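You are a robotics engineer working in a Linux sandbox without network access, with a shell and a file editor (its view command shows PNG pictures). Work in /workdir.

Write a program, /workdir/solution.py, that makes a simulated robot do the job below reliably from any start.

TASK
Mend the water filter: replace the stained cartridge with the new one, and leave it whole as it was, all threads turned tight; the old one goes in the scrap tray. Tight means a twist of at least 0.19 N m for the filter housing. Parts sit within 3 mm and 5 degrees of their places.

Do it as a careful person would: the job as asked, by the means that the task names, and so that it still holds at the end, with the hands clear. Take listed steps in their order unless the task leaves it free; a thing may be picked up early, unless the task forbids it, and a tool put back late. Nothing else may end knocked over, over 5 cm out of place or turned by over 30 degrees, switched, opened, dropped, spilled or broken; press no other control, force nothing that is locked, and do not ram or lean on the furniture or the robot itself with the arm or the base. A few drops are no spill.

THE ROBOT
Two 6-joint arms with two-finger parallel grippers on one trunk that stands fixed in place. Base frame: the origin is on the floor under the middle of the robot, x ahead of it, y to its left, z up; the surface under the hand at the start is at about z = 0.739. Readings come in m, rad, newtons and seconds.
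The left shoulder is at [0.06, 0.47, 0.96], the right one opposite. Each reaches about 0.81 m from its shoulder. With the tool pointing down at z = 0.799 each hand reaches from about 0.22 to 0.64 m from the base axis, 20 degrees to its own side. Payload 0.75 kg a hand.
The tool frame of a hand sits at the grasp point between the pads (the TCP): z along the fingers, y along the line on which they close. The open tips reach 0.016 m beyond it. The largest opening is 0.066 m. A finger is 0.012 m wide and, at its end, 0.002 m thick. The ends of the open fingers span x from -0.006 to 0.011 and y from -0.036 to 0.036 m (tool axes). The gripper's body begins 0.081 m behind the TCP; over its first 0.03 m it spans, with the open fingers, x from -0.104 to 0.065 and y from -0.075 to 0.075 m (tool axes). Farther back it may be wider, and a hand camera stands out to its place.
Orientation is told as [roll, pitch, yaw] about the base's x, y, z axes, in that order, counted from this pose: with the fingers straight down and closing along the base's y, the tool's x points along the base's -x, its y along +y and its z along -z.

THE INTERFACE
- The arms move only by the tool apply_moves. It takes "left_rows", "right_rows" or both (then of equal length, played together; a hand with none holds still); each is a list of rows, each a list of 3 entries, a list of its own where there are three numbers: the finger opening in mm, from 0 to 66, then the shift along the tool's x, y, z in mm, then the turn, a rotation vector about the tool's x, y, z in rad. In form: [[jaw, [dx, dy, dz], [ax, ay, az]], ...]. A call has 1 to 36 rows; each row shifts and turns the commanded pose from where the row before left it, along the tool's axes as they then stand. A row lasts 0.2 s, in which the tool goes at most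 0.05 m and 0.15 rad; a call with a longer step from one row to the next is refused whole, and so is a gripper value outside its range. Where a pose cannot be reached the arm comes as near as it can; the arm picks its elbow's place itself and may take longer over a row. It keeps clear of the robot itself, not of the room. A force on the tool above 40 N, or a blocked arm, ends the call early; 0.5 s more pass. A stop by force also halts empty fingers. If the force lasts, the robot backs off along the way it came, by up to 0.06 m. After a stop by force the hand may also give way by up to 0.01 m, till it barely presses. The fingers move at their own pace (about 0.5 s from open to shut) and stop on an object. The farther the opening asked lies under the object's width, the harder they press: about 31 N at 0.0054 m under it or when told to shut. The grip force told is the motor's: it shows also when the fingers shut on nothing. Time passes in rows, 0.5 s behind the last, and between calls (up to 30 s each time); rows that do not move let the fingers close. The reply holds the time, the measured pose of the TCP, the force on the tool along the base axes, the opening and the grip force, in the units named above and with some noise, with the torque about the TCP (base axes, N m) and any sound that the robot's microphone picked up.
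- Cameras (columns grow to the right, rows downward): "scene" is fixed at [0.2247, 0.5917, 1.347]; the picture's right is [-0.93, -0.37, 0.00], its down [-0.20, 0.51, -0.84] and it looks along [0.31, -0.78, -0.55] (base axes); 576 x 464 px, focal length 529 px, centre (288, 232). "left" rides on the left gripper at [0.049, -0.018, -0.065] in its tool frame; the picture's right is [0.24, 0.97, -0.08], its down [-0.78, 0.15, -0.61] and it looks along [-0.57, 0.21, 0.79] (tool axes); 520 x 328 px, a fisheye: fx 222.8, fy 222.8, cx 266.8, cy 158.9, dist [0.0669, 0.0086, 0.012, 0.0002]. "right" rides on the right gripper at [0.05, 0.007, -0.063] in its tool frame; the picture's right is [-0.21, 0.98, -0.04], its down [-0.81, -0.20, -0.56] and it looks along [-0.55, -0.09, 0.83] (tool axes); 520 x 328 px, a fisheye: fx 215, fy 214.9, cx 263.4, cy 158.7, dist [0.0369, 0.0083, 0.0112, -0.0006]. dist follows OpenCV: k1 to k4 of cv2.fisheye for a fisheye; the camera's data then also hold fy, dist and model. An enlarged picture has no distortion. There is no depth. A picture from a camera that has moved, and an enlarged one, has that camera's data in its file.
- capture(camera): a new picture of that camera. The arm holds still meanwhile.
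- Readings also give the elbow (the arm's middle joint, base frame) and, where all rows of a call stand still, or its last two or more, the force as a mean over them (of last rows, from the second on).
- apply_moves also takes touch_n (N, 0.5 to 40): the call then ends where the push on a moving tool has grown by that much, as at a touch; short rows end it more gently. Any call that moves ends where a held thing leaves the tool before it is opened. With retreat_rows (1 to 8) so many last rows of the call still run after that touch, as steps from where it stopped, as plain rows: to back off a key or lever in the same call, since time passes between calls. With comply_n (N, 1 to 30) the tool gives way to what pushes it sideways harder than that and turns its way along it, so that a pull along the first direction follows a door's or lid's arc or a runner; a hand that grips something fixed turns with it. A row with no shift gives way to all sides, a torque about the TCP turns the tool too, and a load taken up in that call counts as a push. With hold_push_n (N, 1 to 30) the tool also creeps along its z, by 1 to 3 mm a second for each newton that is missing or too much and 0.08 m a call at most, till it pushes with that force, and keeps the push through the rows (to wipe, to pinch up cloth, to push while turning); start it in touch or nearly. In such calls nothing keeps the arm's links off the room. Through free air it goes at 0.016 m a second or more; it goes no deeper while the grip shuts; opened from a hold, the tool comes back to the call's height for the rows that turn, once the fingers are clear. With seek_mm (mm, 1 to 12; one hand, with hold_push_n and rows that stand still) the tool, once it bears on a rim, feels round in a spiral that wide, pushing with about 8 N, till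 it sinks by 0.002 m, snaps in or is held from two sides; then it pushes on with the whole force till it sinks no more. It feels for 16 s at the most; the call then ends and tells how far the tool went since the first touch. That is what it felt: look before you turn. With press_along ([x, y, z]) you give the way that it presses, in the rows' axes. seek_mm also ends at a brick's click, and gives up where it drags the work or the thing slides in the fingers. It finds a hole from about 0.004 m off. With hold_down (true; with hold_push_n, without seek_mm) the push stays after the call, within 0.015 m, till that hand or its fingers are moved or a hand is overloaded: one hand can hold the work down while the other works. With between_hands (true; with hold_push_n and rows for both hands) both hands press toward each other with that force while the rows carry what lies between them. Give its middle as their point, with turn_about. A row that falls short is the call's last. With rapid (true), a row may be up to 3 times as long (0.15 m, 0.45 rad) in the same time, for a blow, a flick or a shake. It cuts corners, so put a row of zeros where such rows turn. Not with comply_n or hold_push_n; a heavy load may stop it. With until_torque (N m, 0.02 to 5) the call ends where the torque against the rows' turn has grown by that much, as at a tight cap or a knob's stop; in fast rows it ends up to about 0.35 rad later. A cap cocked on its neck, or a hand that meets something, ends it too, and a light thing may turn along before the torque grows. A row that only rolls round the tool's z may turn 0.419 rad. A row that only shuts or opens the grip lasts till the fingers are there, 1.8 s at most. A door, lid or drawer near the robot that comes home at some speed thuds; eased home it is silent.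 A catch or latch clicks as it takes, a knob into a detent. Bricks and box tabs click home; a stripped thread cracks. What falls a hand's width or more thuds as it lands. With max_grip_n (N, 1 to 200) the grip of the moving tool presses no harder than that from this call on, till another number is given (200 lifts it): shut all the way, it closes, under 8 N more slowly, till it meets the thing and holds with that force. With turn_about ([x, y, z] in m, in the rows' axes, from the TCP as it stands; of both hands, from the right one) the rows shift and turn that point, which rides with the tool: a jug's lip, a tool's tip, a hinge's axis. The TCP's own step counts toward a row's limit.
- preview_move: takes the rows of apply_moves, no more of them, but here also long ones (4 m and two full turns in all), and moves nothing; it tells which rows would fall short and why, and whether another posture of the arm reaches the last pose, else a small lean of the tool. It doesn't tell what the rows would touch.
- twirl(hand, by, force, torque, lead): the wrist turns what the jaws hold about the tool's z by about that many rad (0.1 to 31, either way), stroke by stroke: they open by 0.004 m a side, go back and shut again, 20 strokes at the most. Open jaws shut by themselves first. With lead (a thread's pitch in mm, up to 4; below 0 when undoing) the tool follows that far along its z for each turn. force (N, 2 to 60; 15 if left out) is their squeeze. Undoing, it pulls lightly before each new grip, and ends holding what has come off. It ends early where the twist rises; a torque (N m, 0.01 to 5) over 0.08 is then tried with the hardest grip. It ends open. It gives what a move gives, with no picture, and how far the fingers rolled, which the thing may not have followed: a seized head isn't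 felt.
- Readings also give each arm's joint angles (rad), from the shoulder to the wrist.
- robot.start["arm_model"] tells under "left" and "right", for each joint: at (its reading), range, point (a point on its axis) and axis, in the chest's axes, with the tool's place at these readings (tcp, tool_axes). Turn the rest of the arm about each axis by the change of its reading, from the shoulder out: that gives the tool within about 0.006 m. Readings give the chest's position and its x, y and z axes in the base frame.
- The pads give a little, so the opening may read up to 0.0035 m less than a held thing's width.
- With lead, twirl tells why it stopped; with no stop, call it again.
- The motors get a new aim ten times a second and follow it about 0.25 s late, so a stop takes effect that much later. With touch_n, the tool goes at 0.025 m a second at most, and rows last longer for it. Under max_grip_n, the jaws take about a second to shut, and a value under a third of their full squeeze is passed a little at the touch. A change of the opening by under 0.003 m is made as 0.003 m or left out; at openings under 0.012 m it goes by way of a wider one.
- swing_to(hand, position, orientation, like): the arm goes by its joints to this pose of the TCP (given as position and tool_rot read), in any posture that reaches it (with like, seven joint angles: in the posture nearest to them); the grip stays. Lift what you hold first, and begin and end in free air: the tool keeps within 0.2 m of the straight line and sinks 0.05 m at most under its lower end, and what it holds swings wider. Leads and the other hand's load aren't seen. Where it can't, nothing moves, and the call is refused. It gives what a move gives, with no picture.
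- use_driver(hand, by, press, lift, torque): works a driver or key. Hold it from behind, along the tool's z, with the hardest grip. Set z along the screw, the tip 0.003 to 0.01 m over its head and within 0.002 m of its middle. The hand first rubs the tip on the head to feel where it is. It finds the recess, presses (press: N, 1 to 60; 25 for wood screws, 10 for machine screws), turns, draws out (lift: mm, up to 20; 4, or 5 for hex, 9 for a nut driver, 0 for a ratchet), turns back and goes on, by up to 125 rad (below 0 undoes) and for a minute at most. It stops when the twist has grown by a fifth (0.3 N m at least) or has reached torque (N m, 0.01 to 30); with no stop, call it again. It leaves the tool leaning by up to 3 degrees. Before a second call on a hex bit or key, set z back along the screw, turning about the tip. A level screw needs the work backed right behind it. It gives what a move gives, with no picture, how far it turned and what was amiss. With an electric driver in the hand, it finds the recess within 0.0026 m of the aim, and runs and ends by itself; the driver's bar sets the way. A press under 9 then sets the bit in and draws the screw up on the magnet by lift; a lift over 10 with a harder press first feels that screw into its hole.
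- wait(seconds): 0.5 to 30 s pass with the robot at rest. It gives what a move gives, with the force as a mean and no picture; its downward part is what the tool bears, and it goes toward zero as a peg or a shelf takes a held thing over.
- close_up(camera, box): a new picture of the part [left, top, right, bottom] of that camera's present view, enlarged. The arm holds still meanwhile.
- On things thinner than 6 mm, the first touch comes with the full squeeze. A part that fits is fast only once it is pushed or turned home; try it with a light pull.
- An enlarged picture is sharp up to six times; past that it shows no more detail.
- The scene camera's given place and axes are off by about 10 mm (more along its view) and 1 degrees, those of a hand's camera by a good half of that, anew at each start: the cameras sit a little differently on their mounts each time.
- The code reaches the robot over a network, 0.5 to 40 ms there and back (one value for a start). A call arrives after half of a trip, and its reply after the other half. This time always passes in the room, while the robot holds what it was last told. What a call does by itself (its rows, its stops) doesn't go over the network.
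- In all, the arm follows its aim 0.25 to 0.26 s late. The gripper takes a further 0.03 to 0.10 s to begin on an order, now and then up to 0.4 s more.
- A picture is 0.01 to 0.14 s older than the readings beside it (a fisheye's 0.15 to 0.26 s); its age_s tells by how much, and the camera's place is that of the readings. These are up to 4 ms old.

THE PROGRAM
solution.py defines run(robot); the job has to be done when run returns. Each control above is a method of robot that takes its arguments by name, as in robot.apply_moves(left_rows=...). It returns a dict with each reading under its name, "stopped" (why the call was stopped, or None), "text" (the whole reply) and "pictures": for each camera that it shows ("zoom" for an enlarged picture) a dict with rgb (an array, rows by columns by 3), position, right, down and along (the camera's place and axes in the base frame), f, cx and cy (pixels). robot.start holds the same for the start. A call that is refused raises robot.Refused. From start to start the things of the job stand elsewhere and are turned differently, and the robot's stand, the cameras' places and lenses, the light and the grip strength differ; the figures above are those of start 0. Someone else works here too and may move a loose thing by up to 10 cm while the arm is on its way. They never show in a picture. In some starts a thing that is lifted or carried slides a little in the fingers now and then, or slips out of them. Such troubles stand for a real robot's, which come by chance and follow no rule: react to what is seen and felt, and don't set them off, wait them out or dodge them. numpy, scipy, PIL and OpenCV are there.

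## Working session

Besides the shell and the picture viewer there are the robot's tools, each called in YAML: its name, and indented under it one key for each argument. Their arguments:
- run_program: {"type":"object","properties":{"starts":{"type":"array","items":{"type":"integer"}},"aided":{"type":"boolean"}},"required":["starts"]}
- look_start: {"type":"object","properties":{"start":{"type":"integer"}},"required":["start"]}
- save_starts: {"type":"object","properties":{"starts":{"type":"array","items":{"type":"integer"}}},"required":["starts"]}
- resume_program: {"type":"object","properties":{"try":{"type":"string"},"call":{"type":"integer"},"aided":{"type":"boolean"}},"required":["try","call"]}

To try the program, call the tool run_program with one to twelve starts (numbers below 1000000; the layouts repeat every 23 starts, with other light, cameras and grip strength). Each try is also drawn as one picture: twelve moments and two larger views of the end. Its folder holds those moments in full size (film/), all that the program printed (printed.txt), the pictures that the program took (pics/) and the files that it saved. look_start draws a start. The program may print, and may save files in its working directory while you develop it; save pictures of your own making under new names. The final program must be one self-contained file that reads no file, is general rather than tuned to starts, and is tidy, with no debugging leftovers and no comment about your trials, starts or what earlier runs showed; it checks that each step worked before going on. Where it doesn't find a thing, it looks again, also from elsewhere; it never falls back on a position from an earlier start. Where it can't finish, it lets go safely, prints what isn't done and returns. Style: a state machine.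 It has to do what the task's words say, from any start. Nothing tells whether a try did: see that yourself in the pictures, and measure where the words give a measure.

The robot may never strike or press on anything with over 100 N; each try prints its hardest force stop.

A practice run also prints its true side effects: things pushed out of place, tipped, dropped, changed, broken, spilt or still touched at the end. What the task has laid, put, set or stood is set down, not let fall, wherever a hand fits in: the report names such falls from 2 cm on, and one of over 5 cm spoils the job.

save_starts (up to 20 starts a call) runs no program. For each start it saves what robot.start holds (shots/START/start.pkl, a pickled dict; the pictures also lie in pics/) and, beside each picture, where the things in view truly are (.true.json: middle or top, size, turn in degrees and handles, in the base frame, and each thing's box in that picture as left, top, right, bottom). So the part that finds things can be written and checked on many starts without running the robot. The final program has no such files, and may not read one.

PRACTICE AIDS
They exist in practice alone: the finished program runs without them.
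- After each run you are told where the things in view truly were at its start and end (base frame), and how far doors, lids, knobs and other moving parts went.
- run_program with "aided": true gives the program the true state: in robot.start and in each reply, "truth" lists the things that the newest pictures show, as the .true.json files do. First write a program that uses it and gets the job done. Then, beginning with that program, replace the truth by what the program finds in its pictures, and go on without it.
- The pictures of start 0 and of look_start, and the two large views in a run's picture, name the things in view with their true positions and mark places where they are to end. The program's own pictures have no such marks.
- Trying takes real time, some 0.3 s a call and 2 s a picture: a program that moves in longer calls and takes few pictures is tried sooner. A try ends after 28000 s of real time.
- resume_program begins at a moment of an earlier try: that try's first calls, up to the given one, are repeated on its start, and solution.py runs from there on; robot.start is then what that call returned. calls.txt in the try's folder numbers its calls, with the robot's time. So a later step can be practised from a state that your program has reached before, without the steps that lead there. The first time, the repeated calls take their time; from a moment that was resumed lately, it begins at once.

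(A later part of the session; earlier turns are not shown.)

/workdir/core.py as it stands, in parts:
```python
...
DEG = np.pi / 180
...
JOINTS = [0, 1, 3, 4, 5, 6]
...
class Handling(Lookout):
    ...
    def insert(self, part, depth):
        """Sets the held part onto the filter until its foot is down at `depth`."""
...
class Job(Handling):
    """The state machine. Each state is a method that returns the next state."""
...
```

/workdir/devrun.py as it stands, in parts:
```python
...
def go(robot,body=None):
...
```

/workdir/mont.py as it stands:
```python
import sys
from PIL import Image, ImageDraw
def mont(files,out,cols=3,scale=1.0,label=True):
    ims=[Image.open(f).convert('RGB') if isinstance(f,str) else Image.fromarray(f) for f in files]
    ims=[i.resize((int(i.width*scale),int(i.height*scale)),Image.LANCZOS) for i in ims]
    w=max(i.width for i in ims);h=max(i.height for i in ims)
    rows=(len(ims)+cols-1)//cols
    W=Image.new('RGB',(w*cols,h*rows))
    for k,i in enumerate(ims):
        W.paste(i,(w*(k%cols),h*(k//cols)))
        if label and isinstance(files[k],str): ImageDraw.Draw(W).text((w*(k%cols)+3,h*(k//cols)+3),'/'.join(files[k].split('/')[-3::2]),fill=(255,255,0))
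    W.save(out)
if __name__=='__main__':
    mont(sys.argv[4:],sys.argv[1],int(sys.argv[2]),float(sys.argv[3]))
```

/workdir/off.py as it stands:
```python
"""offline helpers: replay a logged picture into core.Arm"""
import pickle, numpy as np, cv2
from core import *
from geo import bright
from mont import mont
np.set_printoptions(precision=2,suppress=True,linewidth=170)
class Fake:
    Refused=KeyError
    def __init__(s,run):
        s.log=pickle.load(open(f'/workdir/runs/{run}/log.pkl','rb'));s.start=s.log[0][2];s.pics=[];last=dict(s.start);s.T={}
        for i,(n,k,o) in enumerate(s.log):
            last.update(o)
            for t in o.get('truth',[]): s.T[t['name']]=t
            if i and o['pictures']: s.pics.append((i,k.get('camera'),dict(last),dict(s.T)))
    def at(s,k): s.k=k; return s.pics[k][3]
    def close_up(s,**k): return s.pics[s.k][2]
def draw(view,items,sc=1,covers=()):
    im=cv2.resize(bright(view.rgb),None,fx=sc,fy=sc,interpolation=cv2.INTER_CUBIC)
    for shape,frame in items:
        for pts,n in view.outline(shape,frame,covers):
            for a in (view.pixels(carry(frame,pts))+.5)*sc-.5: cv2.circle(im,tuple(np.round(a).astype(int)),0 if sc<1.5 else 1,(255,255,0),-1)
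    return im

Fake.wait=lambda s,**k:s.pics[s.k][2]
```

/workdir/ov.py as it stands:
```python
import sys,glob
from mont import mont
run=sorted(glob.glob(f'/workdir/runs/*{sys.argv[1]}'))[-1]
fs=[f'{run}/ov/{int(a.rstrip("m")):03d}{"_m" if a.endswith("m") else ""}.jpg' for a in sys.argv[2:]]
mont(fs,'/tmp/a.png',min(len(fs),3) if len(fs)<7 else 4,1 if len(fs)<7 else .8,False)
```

```bash
cd /workdir && for s in 55 79; do sed -n '/== unscrew/,/== park/p' runs/018_start$s/dbg.txt | grep -v "pic.*filter\|grasp miss\|^$\|top housingTrue" | cut -c1-150; echo ------; done
```

```text
== unscrew 47.3
stroke [-0.37  0.01  0.32] 57.3
stroke [-0.38  0.24  2.9 ] 58.5
stroke [-0.43  0.14  5.61] 57.3
   true filter housing [0.447, -0.127, 0.845] 145.0 0 [0.78, 0.911]
== take_housing 128.8
    pic 21 top new cartridgeTrue [1.] [28] 
spot housing [ 354.   -256.    738.79] 22.050000071525574
    pic 24 held housing [0.94 0.72] [83 25] 
    pic 25 held housing [0.95 0.67] [83 24] 
tug 5.561794700661153 12.031851357011533 6.894615532026478
Trouble the housing is not in the right hand
   true filter housing [0.447, -0.127, 0.845] -53.0 0 [0.78, 0.911]
== recover 160.6
dropped housing foot [-1.7  -1.45 65.84]
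== search 166.4
found housing on the filter
== take_housing 172.9
    pic 29 top new cartridgeTrue [1.] [28] 
spot housing [ 546.   -256.    738.79] 16.063490748405457
  !! call 132 196.4 ['stopped in row 11 (right hand): the held thing left the tool; the commanded pose is now the measured one']
Trouble the right arm was stopped: stopped in row 11 (right hand): the held thing left the tool; the commanded pose is now the measured one
   true filter housing [0.447, -0.13, 0.845] -108.0 0 [0.779, 0.91]
   true stained cartridge [0.447, -0.13, 0.827] -104.0 0 [0.773, 0.881]
   true water filter [0.469, -0.074, 0.836] -104.0 0 [0.74, 0.932]
   true centring cap [0.447, -0.128, 0.885] -110.0 0 [0.873, 0.896]
== recover 196.4
dropped housing foot [-34.16  27.26  41.38]
   true filter housing [0.447, -0.13, 0.845] -50.0 0 [0.78, 0.911]
== search 202.5
found housing on the filter
== take_housing 210.2
    pic 35 top new cartridgeTrue [1.] [29] 
spot housing [ 354.   -268.    738.79] 15.412793040275574
held first [0.95 0.58] [78 26]
    pic 39 held housing [0.95 0.52] [81 27] 
held first [0.15 0.62] [74 29]
    pic 40 held housing [1.   0.52] [75 27] 
   slid [-4.11 -0.57  6.74]
tug 6.019546100005641 5.823658400627551 6.801140155813414
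3.6/3.9 Trouble the housing is still on its thread
   true filter housing [0.447, -0.13, 0.845] 115.0 0 [0.78, 0.911]
   true centring cap [0.448, -0.13, 0.885] -103.0 0 [0.873, 0.896]
== recover 242.9
== unscrew 248.2
stroke [-0.74 -0.03  6.25] 57.3
  !! call 184 267.2 ['stopped in row 10 (right hand): the held thing left the tool; the commanded pose is now the measured one']
Trouble the right arm was stopped: stopped in row 10 (right hand): the held thing left the tool; the commanded pose is now the measured one
   true filter housing [0.444, -0.133, 0.845] 71.0 0 [0.779, 0.91]
   true stained cartridge [0.444, -0.133, 0.827] -93.0 0 [0.773, 0.881]
   true water filter [0.456, -0.074, 0.836] -94.0 0 [0.74, 0.932]
== recover 267.2
dropped housing foot [-32.53  31.08  43.21]
   true filter housing [0.444, -0.133, 0.845] 125.0 0 [0.78, 0.911]
== search 272.9
found housing on the filter
== unscrew 281.0
stroke [-0.79 -0.15  6.41] 58.5
stroke [-1.05 -0.52  6.48] 57.3
stroke [-1.25 -0.56  6.54] 58.5
   true filter housing [0.444, -0.133, 0.845] 21.0 0 [0.78, 0.911]
== take_housing 356.7
    pic 54 top new cartridgeTrue [1.] [29] 
spot housing [ 354.   -268.    738.79] 16.682942020311742
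    pic 59 held housing [0.94 0.77] [79 26] 
    pic 60 held housing [0.94 0.88] [80 25] 
tug 6.360380015605642 12.236171417338483 6.145275699396507
    pic 61 held housing [0.92 0.64] [79 25] 
  lift [ 0.49 -1.82 31.25]
    pic 62 held housing [0.94 0.68] [79 25] 
  lift [-1.92  0.48 45.36]
held first [0.94 0.52] [80 25]
    pic 63 held housing [0.93 0.56] [80 25] 
  lift [-0.29 -1.67 58.15]
held first [0.9  0.56] [80 25]
    pic 64 held housing [0.9 0.6] [79 25] 
  lift [ 1.04  0.49 73.38]
    pic 65 held housing [0.97 0.8 ] [79 25] 
  lift [ -0.9    0.14 101.2 ]
    pic 66 held housing [0.99 0.72] [79 25] 
  lift [ -0.88  -1.01 117.21]
   true filter housing [0.442, -0.135, 0.984] -176.0 1 [0.919, 1.05]
   true centring cap [0.443, -0.133, 0.885] -94.0 0 [0.873, 0.896]
== park 412.8
------
== unscrew 39.3
stroke [-0.95  0.07  0.41] 63.8
stroke [-0.76  0.06  3.31] 63.8
stroke [-0.9   0.47  5.71] 63.8
   true centring cap [0.431, -0.07, 0.907] -103.0 0 [0.895, 0.92]
   true filter housing [0.431, -0.07, 0.863] 159.0 0 [0.791, 0.935]
   true stained cartridge [0.431, -0.07, 0.845] -104.0 0 [0.786, 0.904]
   true water filter [0.455, -0.009, 0.854] -104.0 0 [0.749, 0.96]
== take_housing 116.2
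    pic 19 top new cartridgeTrue [1.] [31] 
spot housing [ 378.   -304.    752.14] 27.607472632575494
    pic 23 held housing [0.96 1.  ] [79 19] 
    pic 24 held housing [0.97 1.  ] [80 19] 
tug 5.276973078387186 13.124972424594603 7.900178507789747
    pic 25 held housing [0.98 1.  ] [83 19] 
  lift [-0.18 -0.44 32.4 ]
    pic 26 held housing [0.98 1.  ] [82 19] 
  lift [-0.67  0.1  45.59]
    pic 27 held housing [0.99 1.  ] [77 21] 
  lift [-1.06  0.84 64.73]
    pic 28 held housing [1. 1.] [78 21] 
  lift [ 4.06 -0.53 75.79]
  !! call 112 161.2 ['stopped in row 4 (right hand): the held thing left the tool; the commanded pose is now the measured one']
Trouble the right arm was stopped: stopped in row 4 (right hand): the held thing left the tool; the commanded pose is now the measured one
   true centring cap [0.431, -0.071, 0.907] -104.0 0 [0.895, 0.92]
   true filter housing [0.431, -0.07, 0.863] -30.0 0 [0.791, 0.935]
   true stained cartridge [0.431, -0.071, 0.845] -104.0 0 [0.786, 0.904]
== recover 161.2
dropped housing foot [  1.14  -1.1  133.73]
== search 165.5
found housing on the filter
== take_housing 171.3
    pic 31 top new cartridgeTrue [1.] [31] 
spot housing [ 378.   -304.    752.14] 27.499750870536758
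    pic 36 held housing [0.97 1.  ] [80 19] 
    pic 37 held housing [0.99 1.  ] [81 19] 
tug 5.529624623640757 11.208591161027698 5.696965676522268
    pic 38 held housing [1. 1.] [84 19] 
  lift [ 0.5  -0.21 31.65]
    pic 39 held housing [0.99 1.  ] [84 19] 
  lift [-1.55 -1.05 44.46]
    pic 40 held housing [0.98 1.  ] [82 19] 
  lift [-1.19  1.86 65.1 ]
    pic 41 held housing [1. 1.] [82 19] 
  lift [ 2.33  0.39 78.82]
    pic 42 held housing [0.99 1.  ] [84 19] 
  lift [ -2.09   2.71 110.46]
    pic 43 held housing [1. 1.] [84 19] 
  lift [  0.46  -2.65 127.48]
   true filter housing [0.423, -0.077, 1.011] 133.0 8 [0.935, 1.087]
   true stained cartridge [0.431, -0.07, 0.845] -103.0 0 [0.786, 0.904]
== park 222.5
------
```

```bash
cd /workdir && for s in 018_start80 018_start78 017_start57; do grep "^tray\|left slack" runs/$s/dbg.txt; sed -n '/== scrap_old/,/== fit_new/p' runs/$s/dbg.txt | grep -v "^$" | cut -c1-250; echo ------; done
```

```text
left slack [  5.82  -3.66   5.82 -10.94  -3.47   7.47]
tray [529.83 189.29 730.09] 104.03624439239502 (159.5884552001953, 125.14838409423828, np.True_)
== scrap_old 278.5
lay 26.08999441856937 [-0.  0. -1.]
    pic 50 tray [0.87] [103] 
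lay 29.89315915693511 [-0.  0. -1.]
-3.7/9.0 -1.2/9.9 1.2/13.2 2.4/15.3 4.7/19.7     pic 51 laid NONE
  !! call 216 302.9 ['left hand out of reach, approached as far as the arm can: row 10 (row 10: joint 6 at its end (1 is at the shoulder); short by 0.006 m and 0.087 rad)']
  !! call 217 303.6 ['left hand out of reach, approached as far as the arm can: row 1 (row 1: joint 6 at its end (1 is at the shoulder); short by 0.005 m and 0.087 rad)']
   true stained cartridge [0.535, 0.206, 0.774] 29.0 107 [0.731, 0.817]
   true scrap tray [0.529, 0.182, 0.753] -83.0 0 [0.736, 0.769]
== fit_new 303.6
------
left slack [-0.19 -1.62  3.19  3.94 -5.34  6.62]
tray [634.79 102.55 739.93] 79.87532806396484 (176.63442993164062, 133.67120361328125, np.True_)
== scrap_old 283.8
lay 13.514281065269167 [ 0.4  -0.07 -0.91]
    pic 51 tray [1.] [46] 
lay 15.983964120524332 [ 0.35 -0.07 -0.93]
-4.3/0.6 -2.8/0.8 -1.0/2.4 0.4/2.0 2.6/2.4 4.8/5.0 6.8/7.8     pic 52 laid NONE
  !! call 226 310.5 ['left hand out of reach, approached as far as the arm can: row 15 (row 15: joint 6 at its end (1 is at the shoulder); short by 0.005 m and 0.052 rad)']
  !! call 227 311.4 ['left hand out of reach, approached as far as the arm can: row 1 (row 1: joint 6 at its end (1 is at the shoulder); short by 0.005 m and 0.087 rad)']
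   true stained cartridge [0.611, 0.118, 0.764] -9.0 90 [0.743, 0.786]
   true scrap tray [0.614, 0.12, 0.757] -101.0 0 [0.74, 0.775]
== fit_new 311.4
------
left slack [ 5.3  -3.62  5.35 -9.65 -3.29  5.64]
tray [527.23 186.91 732.35] 102.09475708007812 (158.96273803710938, 123.7618637084961, np.True_)
== scrap_old 327.8
lay 29.043002240357872 [-0.  0. -1.]
    pic 52 tray [0.98] [97] 
lay 29.931007678401013 [-0.  0. -1.]
-5.7/15.4 -3.2/14.3 -0.8/18.7 1.3/19.6 3.8/21.4 6.2/23.3 8.6/24.5     pic 53 laid NONE
  !! call 242 354.3 ['left hand out of reach, approached as far as the arm can: row 10 (row 10: joint 6 at its end (1 is at the shoulder); short by 0.007 m and 0.105 rad)']
  !! call 243 355.0 ['left hand out of reach, approached as far as the arm can: row 1 (row 1: joint 6 at its end (1 is at the shoulder); short by 0.006 m and 0.087 rad)']
   true stained cartridge [0.537, 0.209, 0.76] 8.0 90 [0.733, 0.787]
   true scrap tray [0.528, 0.187, 0.753] -82.0 0 [0.736, 0.769]
== fit_new 355.0
------
```

```bash
cd /workdir && cat > calls.py <<'E'
from off import *
import sys
F=Fake(sys.argv[1]); side=sys.argv[4] if len(sys.argv)>4 else 'right'
for i in range(int(sys.argv[2]),int(sys.argv[3])+1):
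    n,k,o=F.log[i]
    if side+'_position' in o: print(i,n[:5],len(k.get(side+'_rows',[])),o['t'],np.array(o[side+'_position'])*1000,np.array(o[side+'_tool_rot'])/DEG,np.array(o[side+'_joint angles'])[JOINTS],o[side+'_force'],o[side+'_torque'],o[side+'_opening'],o[side+'_grip_force'])
E
python calls.py 018_start55 104 114; python calls.py 018_start55 124 134;  python calls.py 018_start55 180 185; python -c "
from off import *
print(Job(Fake('018_start55')).right.limits)"; python - <<'E'
from mont import mont
fs=['runs/018_start80/ov/050.jpg','runs/018_start80/ov/051.jpg','runs/018_start78/ov/051.jpg','runs/018_start78/ov/052.jpg']
mont(fs,'/tmp/a.png',2,1,False)
E
```

```text
104 apply 6 159.5 [ 442.1 -126.3  928.5] [ 3.61 -1.03 39.59] [0.71 0.58 1.16 0.06 1.38 0.01] [0.5, 1.6, -2.2] [0.03, -0.07, 0.0] 0.0588 0.2
105 wait 0 160.6 [ 442.7 -126.2  932.1] [ 3.61 -1.38 39.59] [0.71 0.57 1.16 0.06 1.38 0.  ] [1.9, 2.4, -2.8] [-0.09, 0.08, -0.01] 0.0 23.8
107 wait 0 162.1 [ 442.7 -126.2  932.1] [ 3.61 -1.38 39.59] [0.71 0.57 1.16 0.06 1.38 0.  ] [2.5, 2.4, -1.3] [-0.04, 0.04, -0.02] 0.0 23.5
108 apply 2 163.4 [ 443.2 -126.2  932.4] [ 3.5  -1.49 39.59] [0.71 0.57 1.16 0.06 1.38 0.01] [3.7, 1.5, -0.8] [-0.04, 0.1, 0.02] 0.0659 0.1
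109 apply 7 165.5 [ 443.  -127.   982.8] [ 3.38 -1.6  39.99] [0.71 0.56 1.02 0.06 1.54 0.01] [-0.5, -1.0, -2.2] [0.07, -0.04, -0.01] 0.0659 0.1
110 apply 0 166.4 [ 443.3 -126.6  985.5] [ 3.38 -1.72 40.11] [0.71 0.56 1.01 0.06 1.55 0.01] [-0.5, -2.0, -2.1] [0.03, -0.09, 0.0] 0.0659 0.0
111 apply 3 167.5 [ 435.5 -132.6 1049.7] [ 3.32 -1.72 42.11] [ 0.71  0.54  0.82  0.06  1.75 -0.02] [-3.2, -3.0, -2.0] [0.05, -0.05, -0.01] 0.0659 0.1
112 wait 0 168.5 [ 435.5 -132.6 1049.7] [ 3.32 -1.72 42.11] [ 0.71  0.54  0.82  0.06  1.75 -0.02] [-2.4, -1.4, -1.3] [0.06, -0.07, -0.02] 0.0659 0.0
114 apply 4 171.9 [ 442.2 -124.   977. ] [ 3.21 -2.01 40.79] [ 0.71  0.56  1.04  0.06  1.51 -0.  ] [0.3, 0.6, 1.6] [0.0, 0.07, -0.03] 0.0659 0.2
124 apply 12 184.4 [ 444.1 -126.3  938. ] [  -2.52    2.98 -123.3 ] [0.71 0.56 1.16 0.06 1.38 2.85] [-1.3, -1.6, 0.8] [0.0, -0.07, 0.02] 0.0659 0.0
125 wait 0 185.5 [ 444.1 -126.3  937.9] [  -2.52    2.98 -123.3 ] [0.71 0.56 1.16 0.06 1.38 2.85] [-2.9, -0.6, 0.3] [0.0, 0.0, 0.02] 0.0659 0.1
127 apply 13 188.7 [ 444.  -124.7  938.3] [  -2.52    3.21 -123.3 ] [0.71 0.56 1.15 0.06 1.38 2.85] [0.5, 0.0, 1.7] [-0.06, 0.08, 0.02] 0.0659 0.1
128 wait 0 189.8 [ 444.  -124.7  938.3] [  -2.52    3.21 -123.3 ] [0.71 0.56 1.15 0.06 1.38 2.85] [0.2, 0.2, 2.1] [-0.07, 0.05, 0.06] 0.0659 0.0
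130 apply 9 192.3 [ 445.5 -123.1  904. ] [  -2.64    3.21 -123.36] [0.71 0.6  1.21 0.06 1.29 2.85] [0.6, 0.8, 2.0] [-0.11, 0.04, 0.0] 0.0659 0.0
131 apply 2 193.4 [ 445.3 -123.   903.9] [  -2.64    3.21 -123.36] [0.71 0.6  1.21 0.06 1.29 2.85] [0.8, -0.2, 2.5] [-0.09, -0.19, -0.03] 0.0581 33.1
132 apply 15 196.4 [413.7 -97.9 905.8] [  4.13   3.27 -10.03] [0.78 0.59 1.22 0.09 1.31 0.93] [-7.4, 1.2, 3.2] [-0.05, 0.02, -0.07] 0.0 26.0
133 wait 0 197.9 [413.7 -97.9 905.8] [  4.13   3.27 -10.03] [0.78 0.59 1.22 0.09 1.31 0.93] [-5.3, 0.8, 0.9] [-0.09, 0.01, 0.01] 0.0 25.4
134 apply 2 199.6 [414.6 -96.7 906.3] [  4.41   3.09 -11.  ] [0.78 0.59 1.22 0.09 1.3  0.95] [-4.1, 1.7, 1.9] [-0.01, -0.1, -0.18] 0.0659 0.0
180 wait 0 260.8 [ 444.1 -127.2  937. ] [  -2.69    3.21 -123.7 ] [0.7  0.56 1.16 0.06 1.38 2.85] [1.2, 0.7, 0.3] [-0.06, 0.04, 0.04] 0.0659 0.1
182 apply 9 263.3 [ 444.6 -126.5  903.4] [  -2.69    3.32 -123.87] [0.7  0.59 1.23 0.06 1.28 2.85] [0.1, 1.3, 1.5] [-0.1, 0.02, 0.0] 0.0659 0.0
183 apply 2 264.4 [ 444.6 -126.5  903. ] [  -2.69    3.32 -123.87] [0.7  0.59 1.23 0.06 1.28 2.85] [0.6, -0.1, 8.2] [0.01, 0.33, 0.04] 0.0573 32.7
184 apply 29 267.2 [414.1 -98.1 906.6] [  4.18   3.38 -17.13] [0.78 0.58 1.23 0.09 1.29 1.05] [-3.8, 1.0, 2.5] [0.02, 0.02, -0.01] 0.0 23.6
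185 wait 0 268.7 [414.3 -98.1 906.7] [  4.18   3.38 -17.13] [0.78 0.58 1.23 0.09 1.29 1.05] [-3.6, 1.4, 1.9] [-0.12, 0.06, -0.04] 0.0 24.0
[[-3.05 -1.82  0.03 -3.05 -1.83 -3.05]
 [ 3.05  1.22  3.11  3.05  2.2   3.05]]
```

View /tmp/a.png

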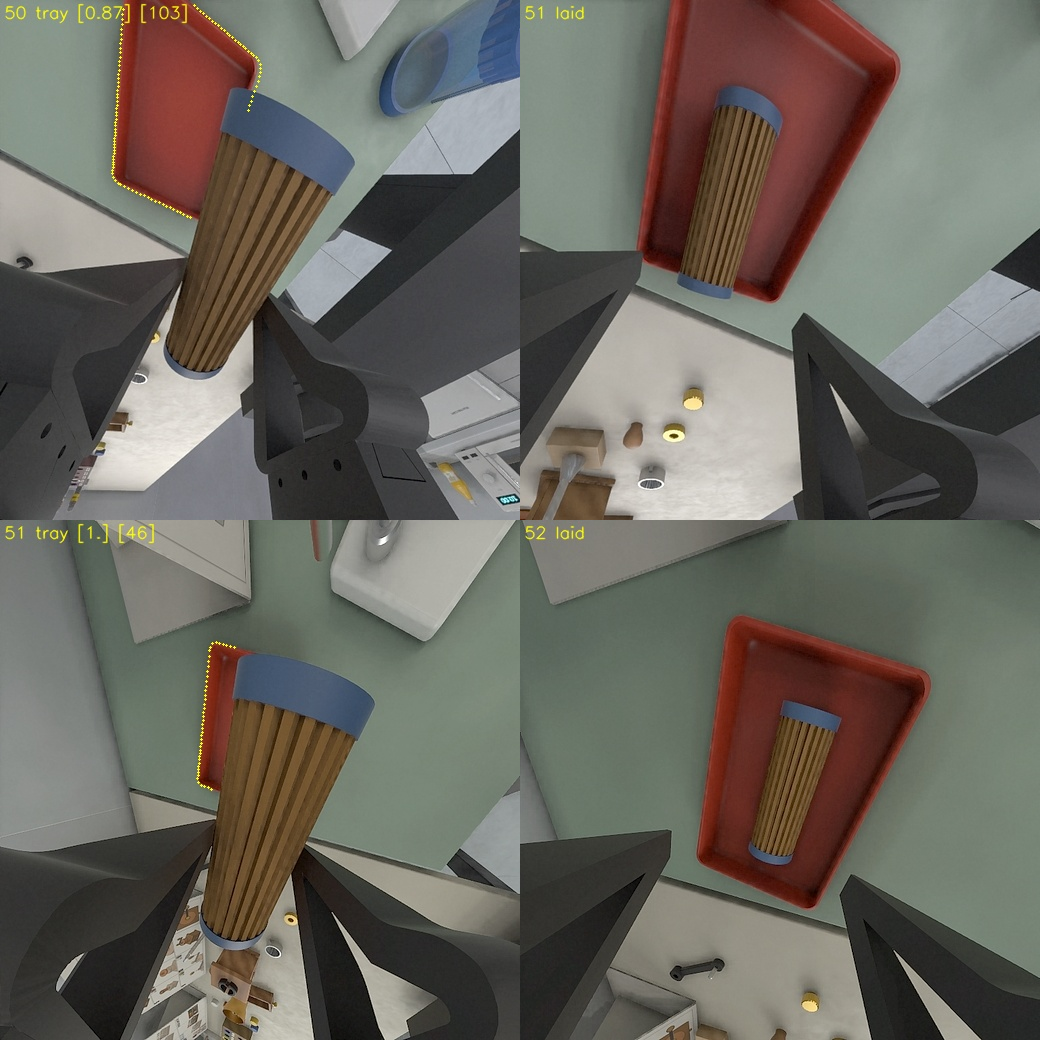

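```bash
cd /workdir && sed -n '128,134p' runs/018_start55/calls.txt | cut -c1-150; cat > solution.py <<'E'
import sys; sys.path.insert(0,'/workdir')
import devrun
from core import *
def body(rb):
    for k in range(15):
        o=rb.apply_moves(right_rows=[[0,[0,0,0],[0,0,-0.19]]])
        o2=rb.capture(camera='scene')
        T=rb.T
        print(k,np.array(o['right_position'])*1000,o['right_joint angles'][6],o['right_force'],o['right_torque'],o['right_opening'],[(T[n]['centre'],T[n]['yaw'],T[n]['tilt']) for n in ('filter housing','water filter')],o['stopped'])
        if o['stopped']: break
def run(robot): devrun.go(robot,body)
E
```

```text
128 189.8 s wait
129 189.8 s close_up
130 192.3 s apply_moves
131 193.4 s apply_moves
132 196.4 s apply_moves
133 197.9 s wait
134 199.6 s apply_moves
```

resume_program:
  try: "018_start55"
  call: 131
  aided: true

```text
start 55: the program ran to its end; ended at 203 s after 18 calls; force stops 0; side effects: wf housing is still touched; picture: runs/019_start55/film.png
truly, at the start (base frame, m): new cartridge middle [0.44, -0.335, 0.794], turned 145.0 degrees; filter housing middle [0.447, -0.127, 0.839], turned -110.0 degrees; stained cartridge middle [0.447, -0.127, 0.827], turned -110.0 degrees; scrap top [0.628, 0.116, 0.744], turned -100.0 degrees; water filter middle [0.475, -0.074, 0.836], turned -110.0 degrees; sample bag middle [0.643, -0.587, 0.818]; leaflet middle [0.771, -0.22, 0.877], turned -80.0 degrees; caddy shelf middle [0.443, -0.663, 0.759], turned -96.0 degrees
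truly, at the end (base frame, m): new cartridge middle [0.44, -0.335, 0.794], turned 145.0 degrees; filter housing middle [0.458, -0.137, 0.845], turned -98.0 degrees; stained cartridge middle [0.458, -0.137, 0.827], turned -98.0 degrees; scrap top [0.628, 0.116, 0.744], turned -100.0 degrees; water filter middle [0.475, -0.079, 0.836], turned -98.0 degrees; scrap tray middle [0.628, 0.116, 0.757], turned -100.0 degrees; leaflet middle [0.771, -0.22, 0.877], turned -80.0 degrees
0 [ 445.5 -123.   903.8] 2.758 [1.7, 2.7, 3.2] [-0.29, -0.19, -0.85] 0.0585 [([0.447, -0.127, 0.845], -51.0, 0), ([0.475, -0.074, 0.836], -110.0, 0)] None
1 [ 445.3 -122.7  903.6] 2.55 [-1.4, 0.4, 2.6] [0.0, -0.31, -0.75] 0.0573 [([0.447, -0.127, 0.845], -51.0, 0), ([0.475, -0.074, 0.836], -110.0, 0)] None
2 [ 445.4 -122.5  903.5] 2.405 [0.6, 4.7, 4.2] [-0.14, 0.0, -1.09] 0.0581 [([0.447, -0.127, 0.845], -50.0, 0), ([0.475, -0.074, 0.836], -110.0, 0)] None
3 [ 443.4 -117.9  903.3] 2.19 [1.0, 4.0, 1.9] [-0.03, 0.03, -0.92] 0.0573 [([0.446, -0.127, 0.845], -48.0, 0), ([0.472, -0.073, 0.836], -108.0, 0)] None
4 [ 438.6 -112.4  903.4] 1.943 [0.1, 4.7, 0.3] [0.2, 0.03, -0.46] 0.0536 [([0.445, -0.128, 0.845], -47.0, 0), ([0.47, -0.073, 0.836], -106.0, 0)] None
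5 [ 433.2 -109.   902.9] 1.73 [-3.4, 5.7, 2.3] [0.01, 0.01, -0.15] 0.05 [([0.445, -0.128, 0.845], -46.0, 0), ([0.469, -0.073, 0.836], -106.0, 0)] None
6 [ 428.6 -108.2  902.2] 1.548 [-8.0, 0.7, 9.0] [0.06, -0.25, -0.29] 0.0459 [([0.446, -0.129, 0.845], -46.0, 0), ([0.47, -0.073, 0.836], -105.0, 0)] None
7 [ 431.8 -115.1  902. ] 1.361 [-2.7, -0.5, 7.8] [-0.37, 0.31, -0.19] 0.0414 [([0.457, -0.136, 0.845], -43.0, 0), ([0.474, -0.078, 0.836], -99.0, 0)] None
8 [ 423.8 -106.6  902.9] 1.152 [-3.8, -1.8, -0.8] [0.05, -0.04, 0.0] 0.0 [([0.458, -0.137, 0.845], -98.0, 0), ([0.475, -0.079, 0.836], -98.0, 0)] stopped in row 1 (right hand): the held thing left the tool; the commanded pose is now the measured one
```

```bash
cd /workdir && cat > solution.py <<'E'
import sys; sys.path.insert(0,'/workdir')
import devrun
from core import *
def body(rb):
    for k,(dz,r) in enumerate([(0,.15)]*3+[(0,-.12)]*5+[(0,.12)]+[(-2.5,0)]*6):
        o=rb.apply_moves(right_rows=[[0,[0,0,dz],[0,0,r]]])
        o2=rb.capture(camera='scene')
        T=rb.T
        print(dz,r,np.array(o['right_position'])*1000,o['right_joint angles'][6],o['right_force'],o['right_torque'][2],[(T[n]['centre'][2],T[n]['yaw'],T[n]['tilt']) for n in ('filter housing','water filter')],o['stopped'])
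        if o['stopped']: break
def run(robot): devrun.go(robot,body)
E
```

```text
(no output)
```

resume_program:
  try: "018_start55"
  call: 131
  aided: true

```text
start 55: the program ran to its end; ended at 205 s after 30 calls; force stops 0; side effects: wf housing is still touched; picture: runs/020_start55/film.png
truly, at the start (base frame, m): new cartridge middle [0.44, -0.335, 0.794], turned 145.0 degrees; filter housing middle [0.447, -0.127, 0.839], turned -110.0 degrees; stained cartridge middle [0.447, -0.127, 0.827], turned -110.0 degrees; scrap top [0.628, 0.116, 0.744], turned -100.0 degrees; water filter middle [0.475, -0.074, 0.836], turned -110.0 degrees; sample bag middle [0.643, -0.587, 0.818]; leaflet middle [0.771, -0.22, 0.877], turned -80.0 degrees; caddy shelf middle [0.443, -0.663, 0.759], turned -96.0 degrees
truly, at the end (base frame, m): new cartridge middle [0.44, -0.335, 0.794], turned 145.0 degrees; centring cap middle [0.447, -0.128, 0.885], turned -109.0 degrees; filter housing middle [0.447, -0.129, 0.846], turned -39.0 degrees; stained cartridge middle [0.447, -0.127, 0.827], turned -110.0 degrees; scrap top [0.628, 0.116, 0.744], turned -100.0 degrees; water filter middle [0.475, -0.074, 0.836], turned -110.0 degrees; leaflet middle [0.771, -0.22, 0.877], turned -80.0 degrees; scrap tray middle [0.628, 0.116, 0.757], turned -100.0 degrees; top nut middle [0.543, 0.373, 0.749], turned -124.0 degrees; thrust collar middle [0.48, 0.457, 0.745], turned -79.0 degrees
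0 0.15 [ 445.5 -123.3  903.8] 2.988 [1.9, 1.0, 7.9] 0.07 [(0.845, -61.0, 0), (0.836, -110.0, 0)] None
0 0.15 [ 445.4 -123.4  903.8] 3.049 [-2.2, -1.1, 3.2] 0.03 [(0.845, -65.0, 0), (0.836, -110.0, 0)] None
0 0.15 [ 445.6 -123.4  903.6] 3.049 [1.1, 0.5, 11.3] 0.08 [(0.845, -65.0, 0), (0.836, -110.0, 0)] None
0 -0.12 [ 445.6 -123.4  903.7] 2.944 [-1.1, 0.3, 7.0] -0.05 [(0.845, -59.0, 0), (0.836, -110.0, 0)] None
0 -0.12 [ 445.6 -123.4  903.7] 2.831 [0.7, -0.2, 8.7] -0.08 [(0.845, -52.0, 0), (0.836, -110.0, 0)] None
0 -0.12 [ 445.7 -123.7  903.8] 2.712 [-0.7, 0.7, 7.3] -0.05 [(0.845, -46.0, 0), (0.836, -110.0, 0)] None
0 -0.12 [ 445.4 -123.5  903.8] 2.592 [-1.8, 1.1, 6.6] -0.06 [(0.845, -39.0, 0), (0.836, -110.0, 0)] None
0 -0.12 [ 444.9 -123.   903.8] 2.471 [0.1, 0.5, 8.9] -0.04 [(0.845, -32.0, 0), (0.836, -110.0, 0)] None
0 0.12 [ 445.  -123.   903.8] 2.576 [-1.0, -1.0, 7.8] 0.06 [(0.845, -38.0, 0), (0.836, -110.0, 0)] None
-2.5 0 [ 445.  -123.2  903.8] 2.58 [-2.0, -0.2, 5.0] 0.04 [(0.845, -38.0, 0), (0.836, -110.0, 0)] None
-2.5 0 [ 444.9 -123.8  903.8] 2.583 [-1.4, -1.3, 1.3] 0.02 [(0.845, -38.0, 0), (0.836, -110.0, 0)] None
-2.5 0 [ 444.6 -125.2  904. ] 2.583 [-0.3, -0.8, -0.9] 0.0 [(0.845, -38.0, 1), (0.836, -110.0, 0)] None
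-2.5 0 [ 444.6 -125.5  904.1] 2.583 [2.4, 2.0, 1.3] 0.01 [(0.846, -38.0, 1), (0.836, -110.0, 0)] None
-2.5 0 [ 444.6 -126.3  904.6] 2.583 [-1.6, -1.7, -2.8] 0.02 [(0.846, -39.0, 2), (0.836, -110.0, 0)] None
-2.5 0 [ 444.4 -127.   905.1] 2.583 [-0.4, 0.3, -2.8] -0.02 [(0.846, -39.0, 2), (0.836, -110.0, 0)] None
```

```bash
cd /workdir && sed -n '1,/== take_housing/p' runs/018_start80/dbg.txt | grep -v "^$\|grasp miss" | cut -c1-150 | head -32; grep -h "left slack" runs/01[78]*/dbg.txt; python ov.py 018_start80 1 3 5 8 10 12
```

```text
== survey 0.0
camera right 0.9584717607973422 [ 53.52  18.97 -59.11]
    pic 1 survey [1.   0.   0.77] [27  0 81] 
    pic 2 survey [1.   0.   0.98] [ 46   0 131] 
calibration worst 1.6287343899757531
    pic 3 survey [1.   0.   0.95] [ 46   0 160] 
calibration worst 1.5788703264937447
    pic 4 survey [1. 0. 1.] [ 43   0 119] 
calibration worst 1.5920516691970936
    pic 5 survey [1. 0. 1.] [ 73   0 139] 
calibration worst 1.5751495273915026
base [419.85 -91.42 730.09] 1.0166727936467395 [ 0.    0.34  0.37  4.73  0.58 -0.21]
    pic 6 top new cartridgeTrue [1.] [28] 
   true new cartridge [0.482, -0.308, 0.79] 85.0 0 [0.736, 0.845]
   true centring cap [0.434, -0.108, 0.882] -100.0 0 [0.871, 0.894]
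   true filter housing [0.434, -0.108, 0.836] -100.0 0 [0.77, 0.903]
   true stained cartridge [0.434, -0.108, 0.824] -100.0 0 [0.77, 0.879]
   true water filter [0.452, -0.049, 0.833] -100.0 0 [0.736, 0.931]
   true scrap tray [0.529, 0.176, 0.753] -83.0 0 [0.736, 0.769]
== survey_tray 24.2
camera left 0.9419711785898096 [ 50.86 -12.96 -72.44]
    pic 8 left [1. 0. 1.] [27  0 75] 
left slack [  5.82  -3.66   5.82 -10.94  -3.47   7.47]
tray [529.83 189.29 730.09] 104.03624439239502 (159.5884552001953, 125.14838409423828, np.True_)
== unscrew 39.8
    pic 11 filter [0.   0.97] [  0 169] 
    pic 11 top housingTrue [1.] [72] 
    pic 12 filter [0.   0.96] [  0 177] 
    pic 12 top housingTrue [1.] [86] 
stroke [-0.83 -0.31  0.35] 58.8
    pic 13 filter [0.   0.97] [  0 169] 
    pic 13 top housingTrue [1.] [70] 
left slack [-0.23 -1.46  2.45  1.32 -2.2   3.17]
left slack [ 2.9  -0.05  1.85 -6.62 -3.9   3.24]
left slack [-0.24 -1.88  3.01  4.12 -4.64  6.51]
left slack [ 5.3  -3.62  5.35 -9.65 -3.29  5.64]
left slack [ 1.46 -2.28  4.94 -1.13 -5.31  2.5 ]
left slack [ 0.24  2.   -2.41 -1.09 -0.66  0.6 ]
left slack [ 0.62 -0.29  0.7  -0.98 -1.99 -2.49]
left slack [ 3.1  -0.95  2.64 -6.24 -2.62  3.78]
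left slack [-0.4  -2.98  4.4   1.05 -1.14  0.53]
left slack [-2.99 -1.84  4.32  3.8  -1.64  2.36]
left slack [-0.64 -0.44  1.9   1.82 -3.66 -0.79]
left slack [-0.2  -1.75  3.02  3.93 -4.81  6.68]
left slack [ 0.03 -0.29  0.71  1.03 -2.25 -0.44]
left slack [ 0.33  1.79 -1.6  -1.19 -1.2   0.68]
left slack [ 3.02 -0.98  2.77 -6.08 -2.73  3.57]
left slack [-0.54 -2.98  4.56  1.26 -1.47  0.14]
left slack [-0.65 -2.12  3.86  2.1  -3.35  2.04]
left slack [ 2.39 -0.19  1.87 -5.35 -4.44  1.2 ]
left slack [-0.19 -1.62  3.19  3.94 -5.34  6.62]
left slack [ 0.17 -0.37  0.6   0.84 -2.   -0.23]
left slack [  5.82  -3.66   5.82 -10.94  -3.47   7.47]Traceback (most recent call last):
  File "/workdir/ov.py", line 5, in <module>
    mont(fs,'/tmp/a.png',min(len(fs),3) if len(fs)<7 else 4,1 if len(fs)<7 else .8,False)
    ~~~~^^^^^^^^^^^^^^^^^^^^^^^^^^^^^^^^^^^^^^^^^^^^^^^^^^^^^^^^^^^^^^^^^^^^^^^^^^^^^^^^^
  File "/workdir/mont.py", line 4, in mont
    ims=[Image.open(f).convert('RGB') if isinstance(f,str) else Image.fromarray(f) for f in files]
         ~~~~~~~~~~^^^
    fp = builtins.open(filename, "rb")
FileNotFoundError: [Errno 2] No such file or directory: '/workdir/runs/018_start80/ov/010.jpg'
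```

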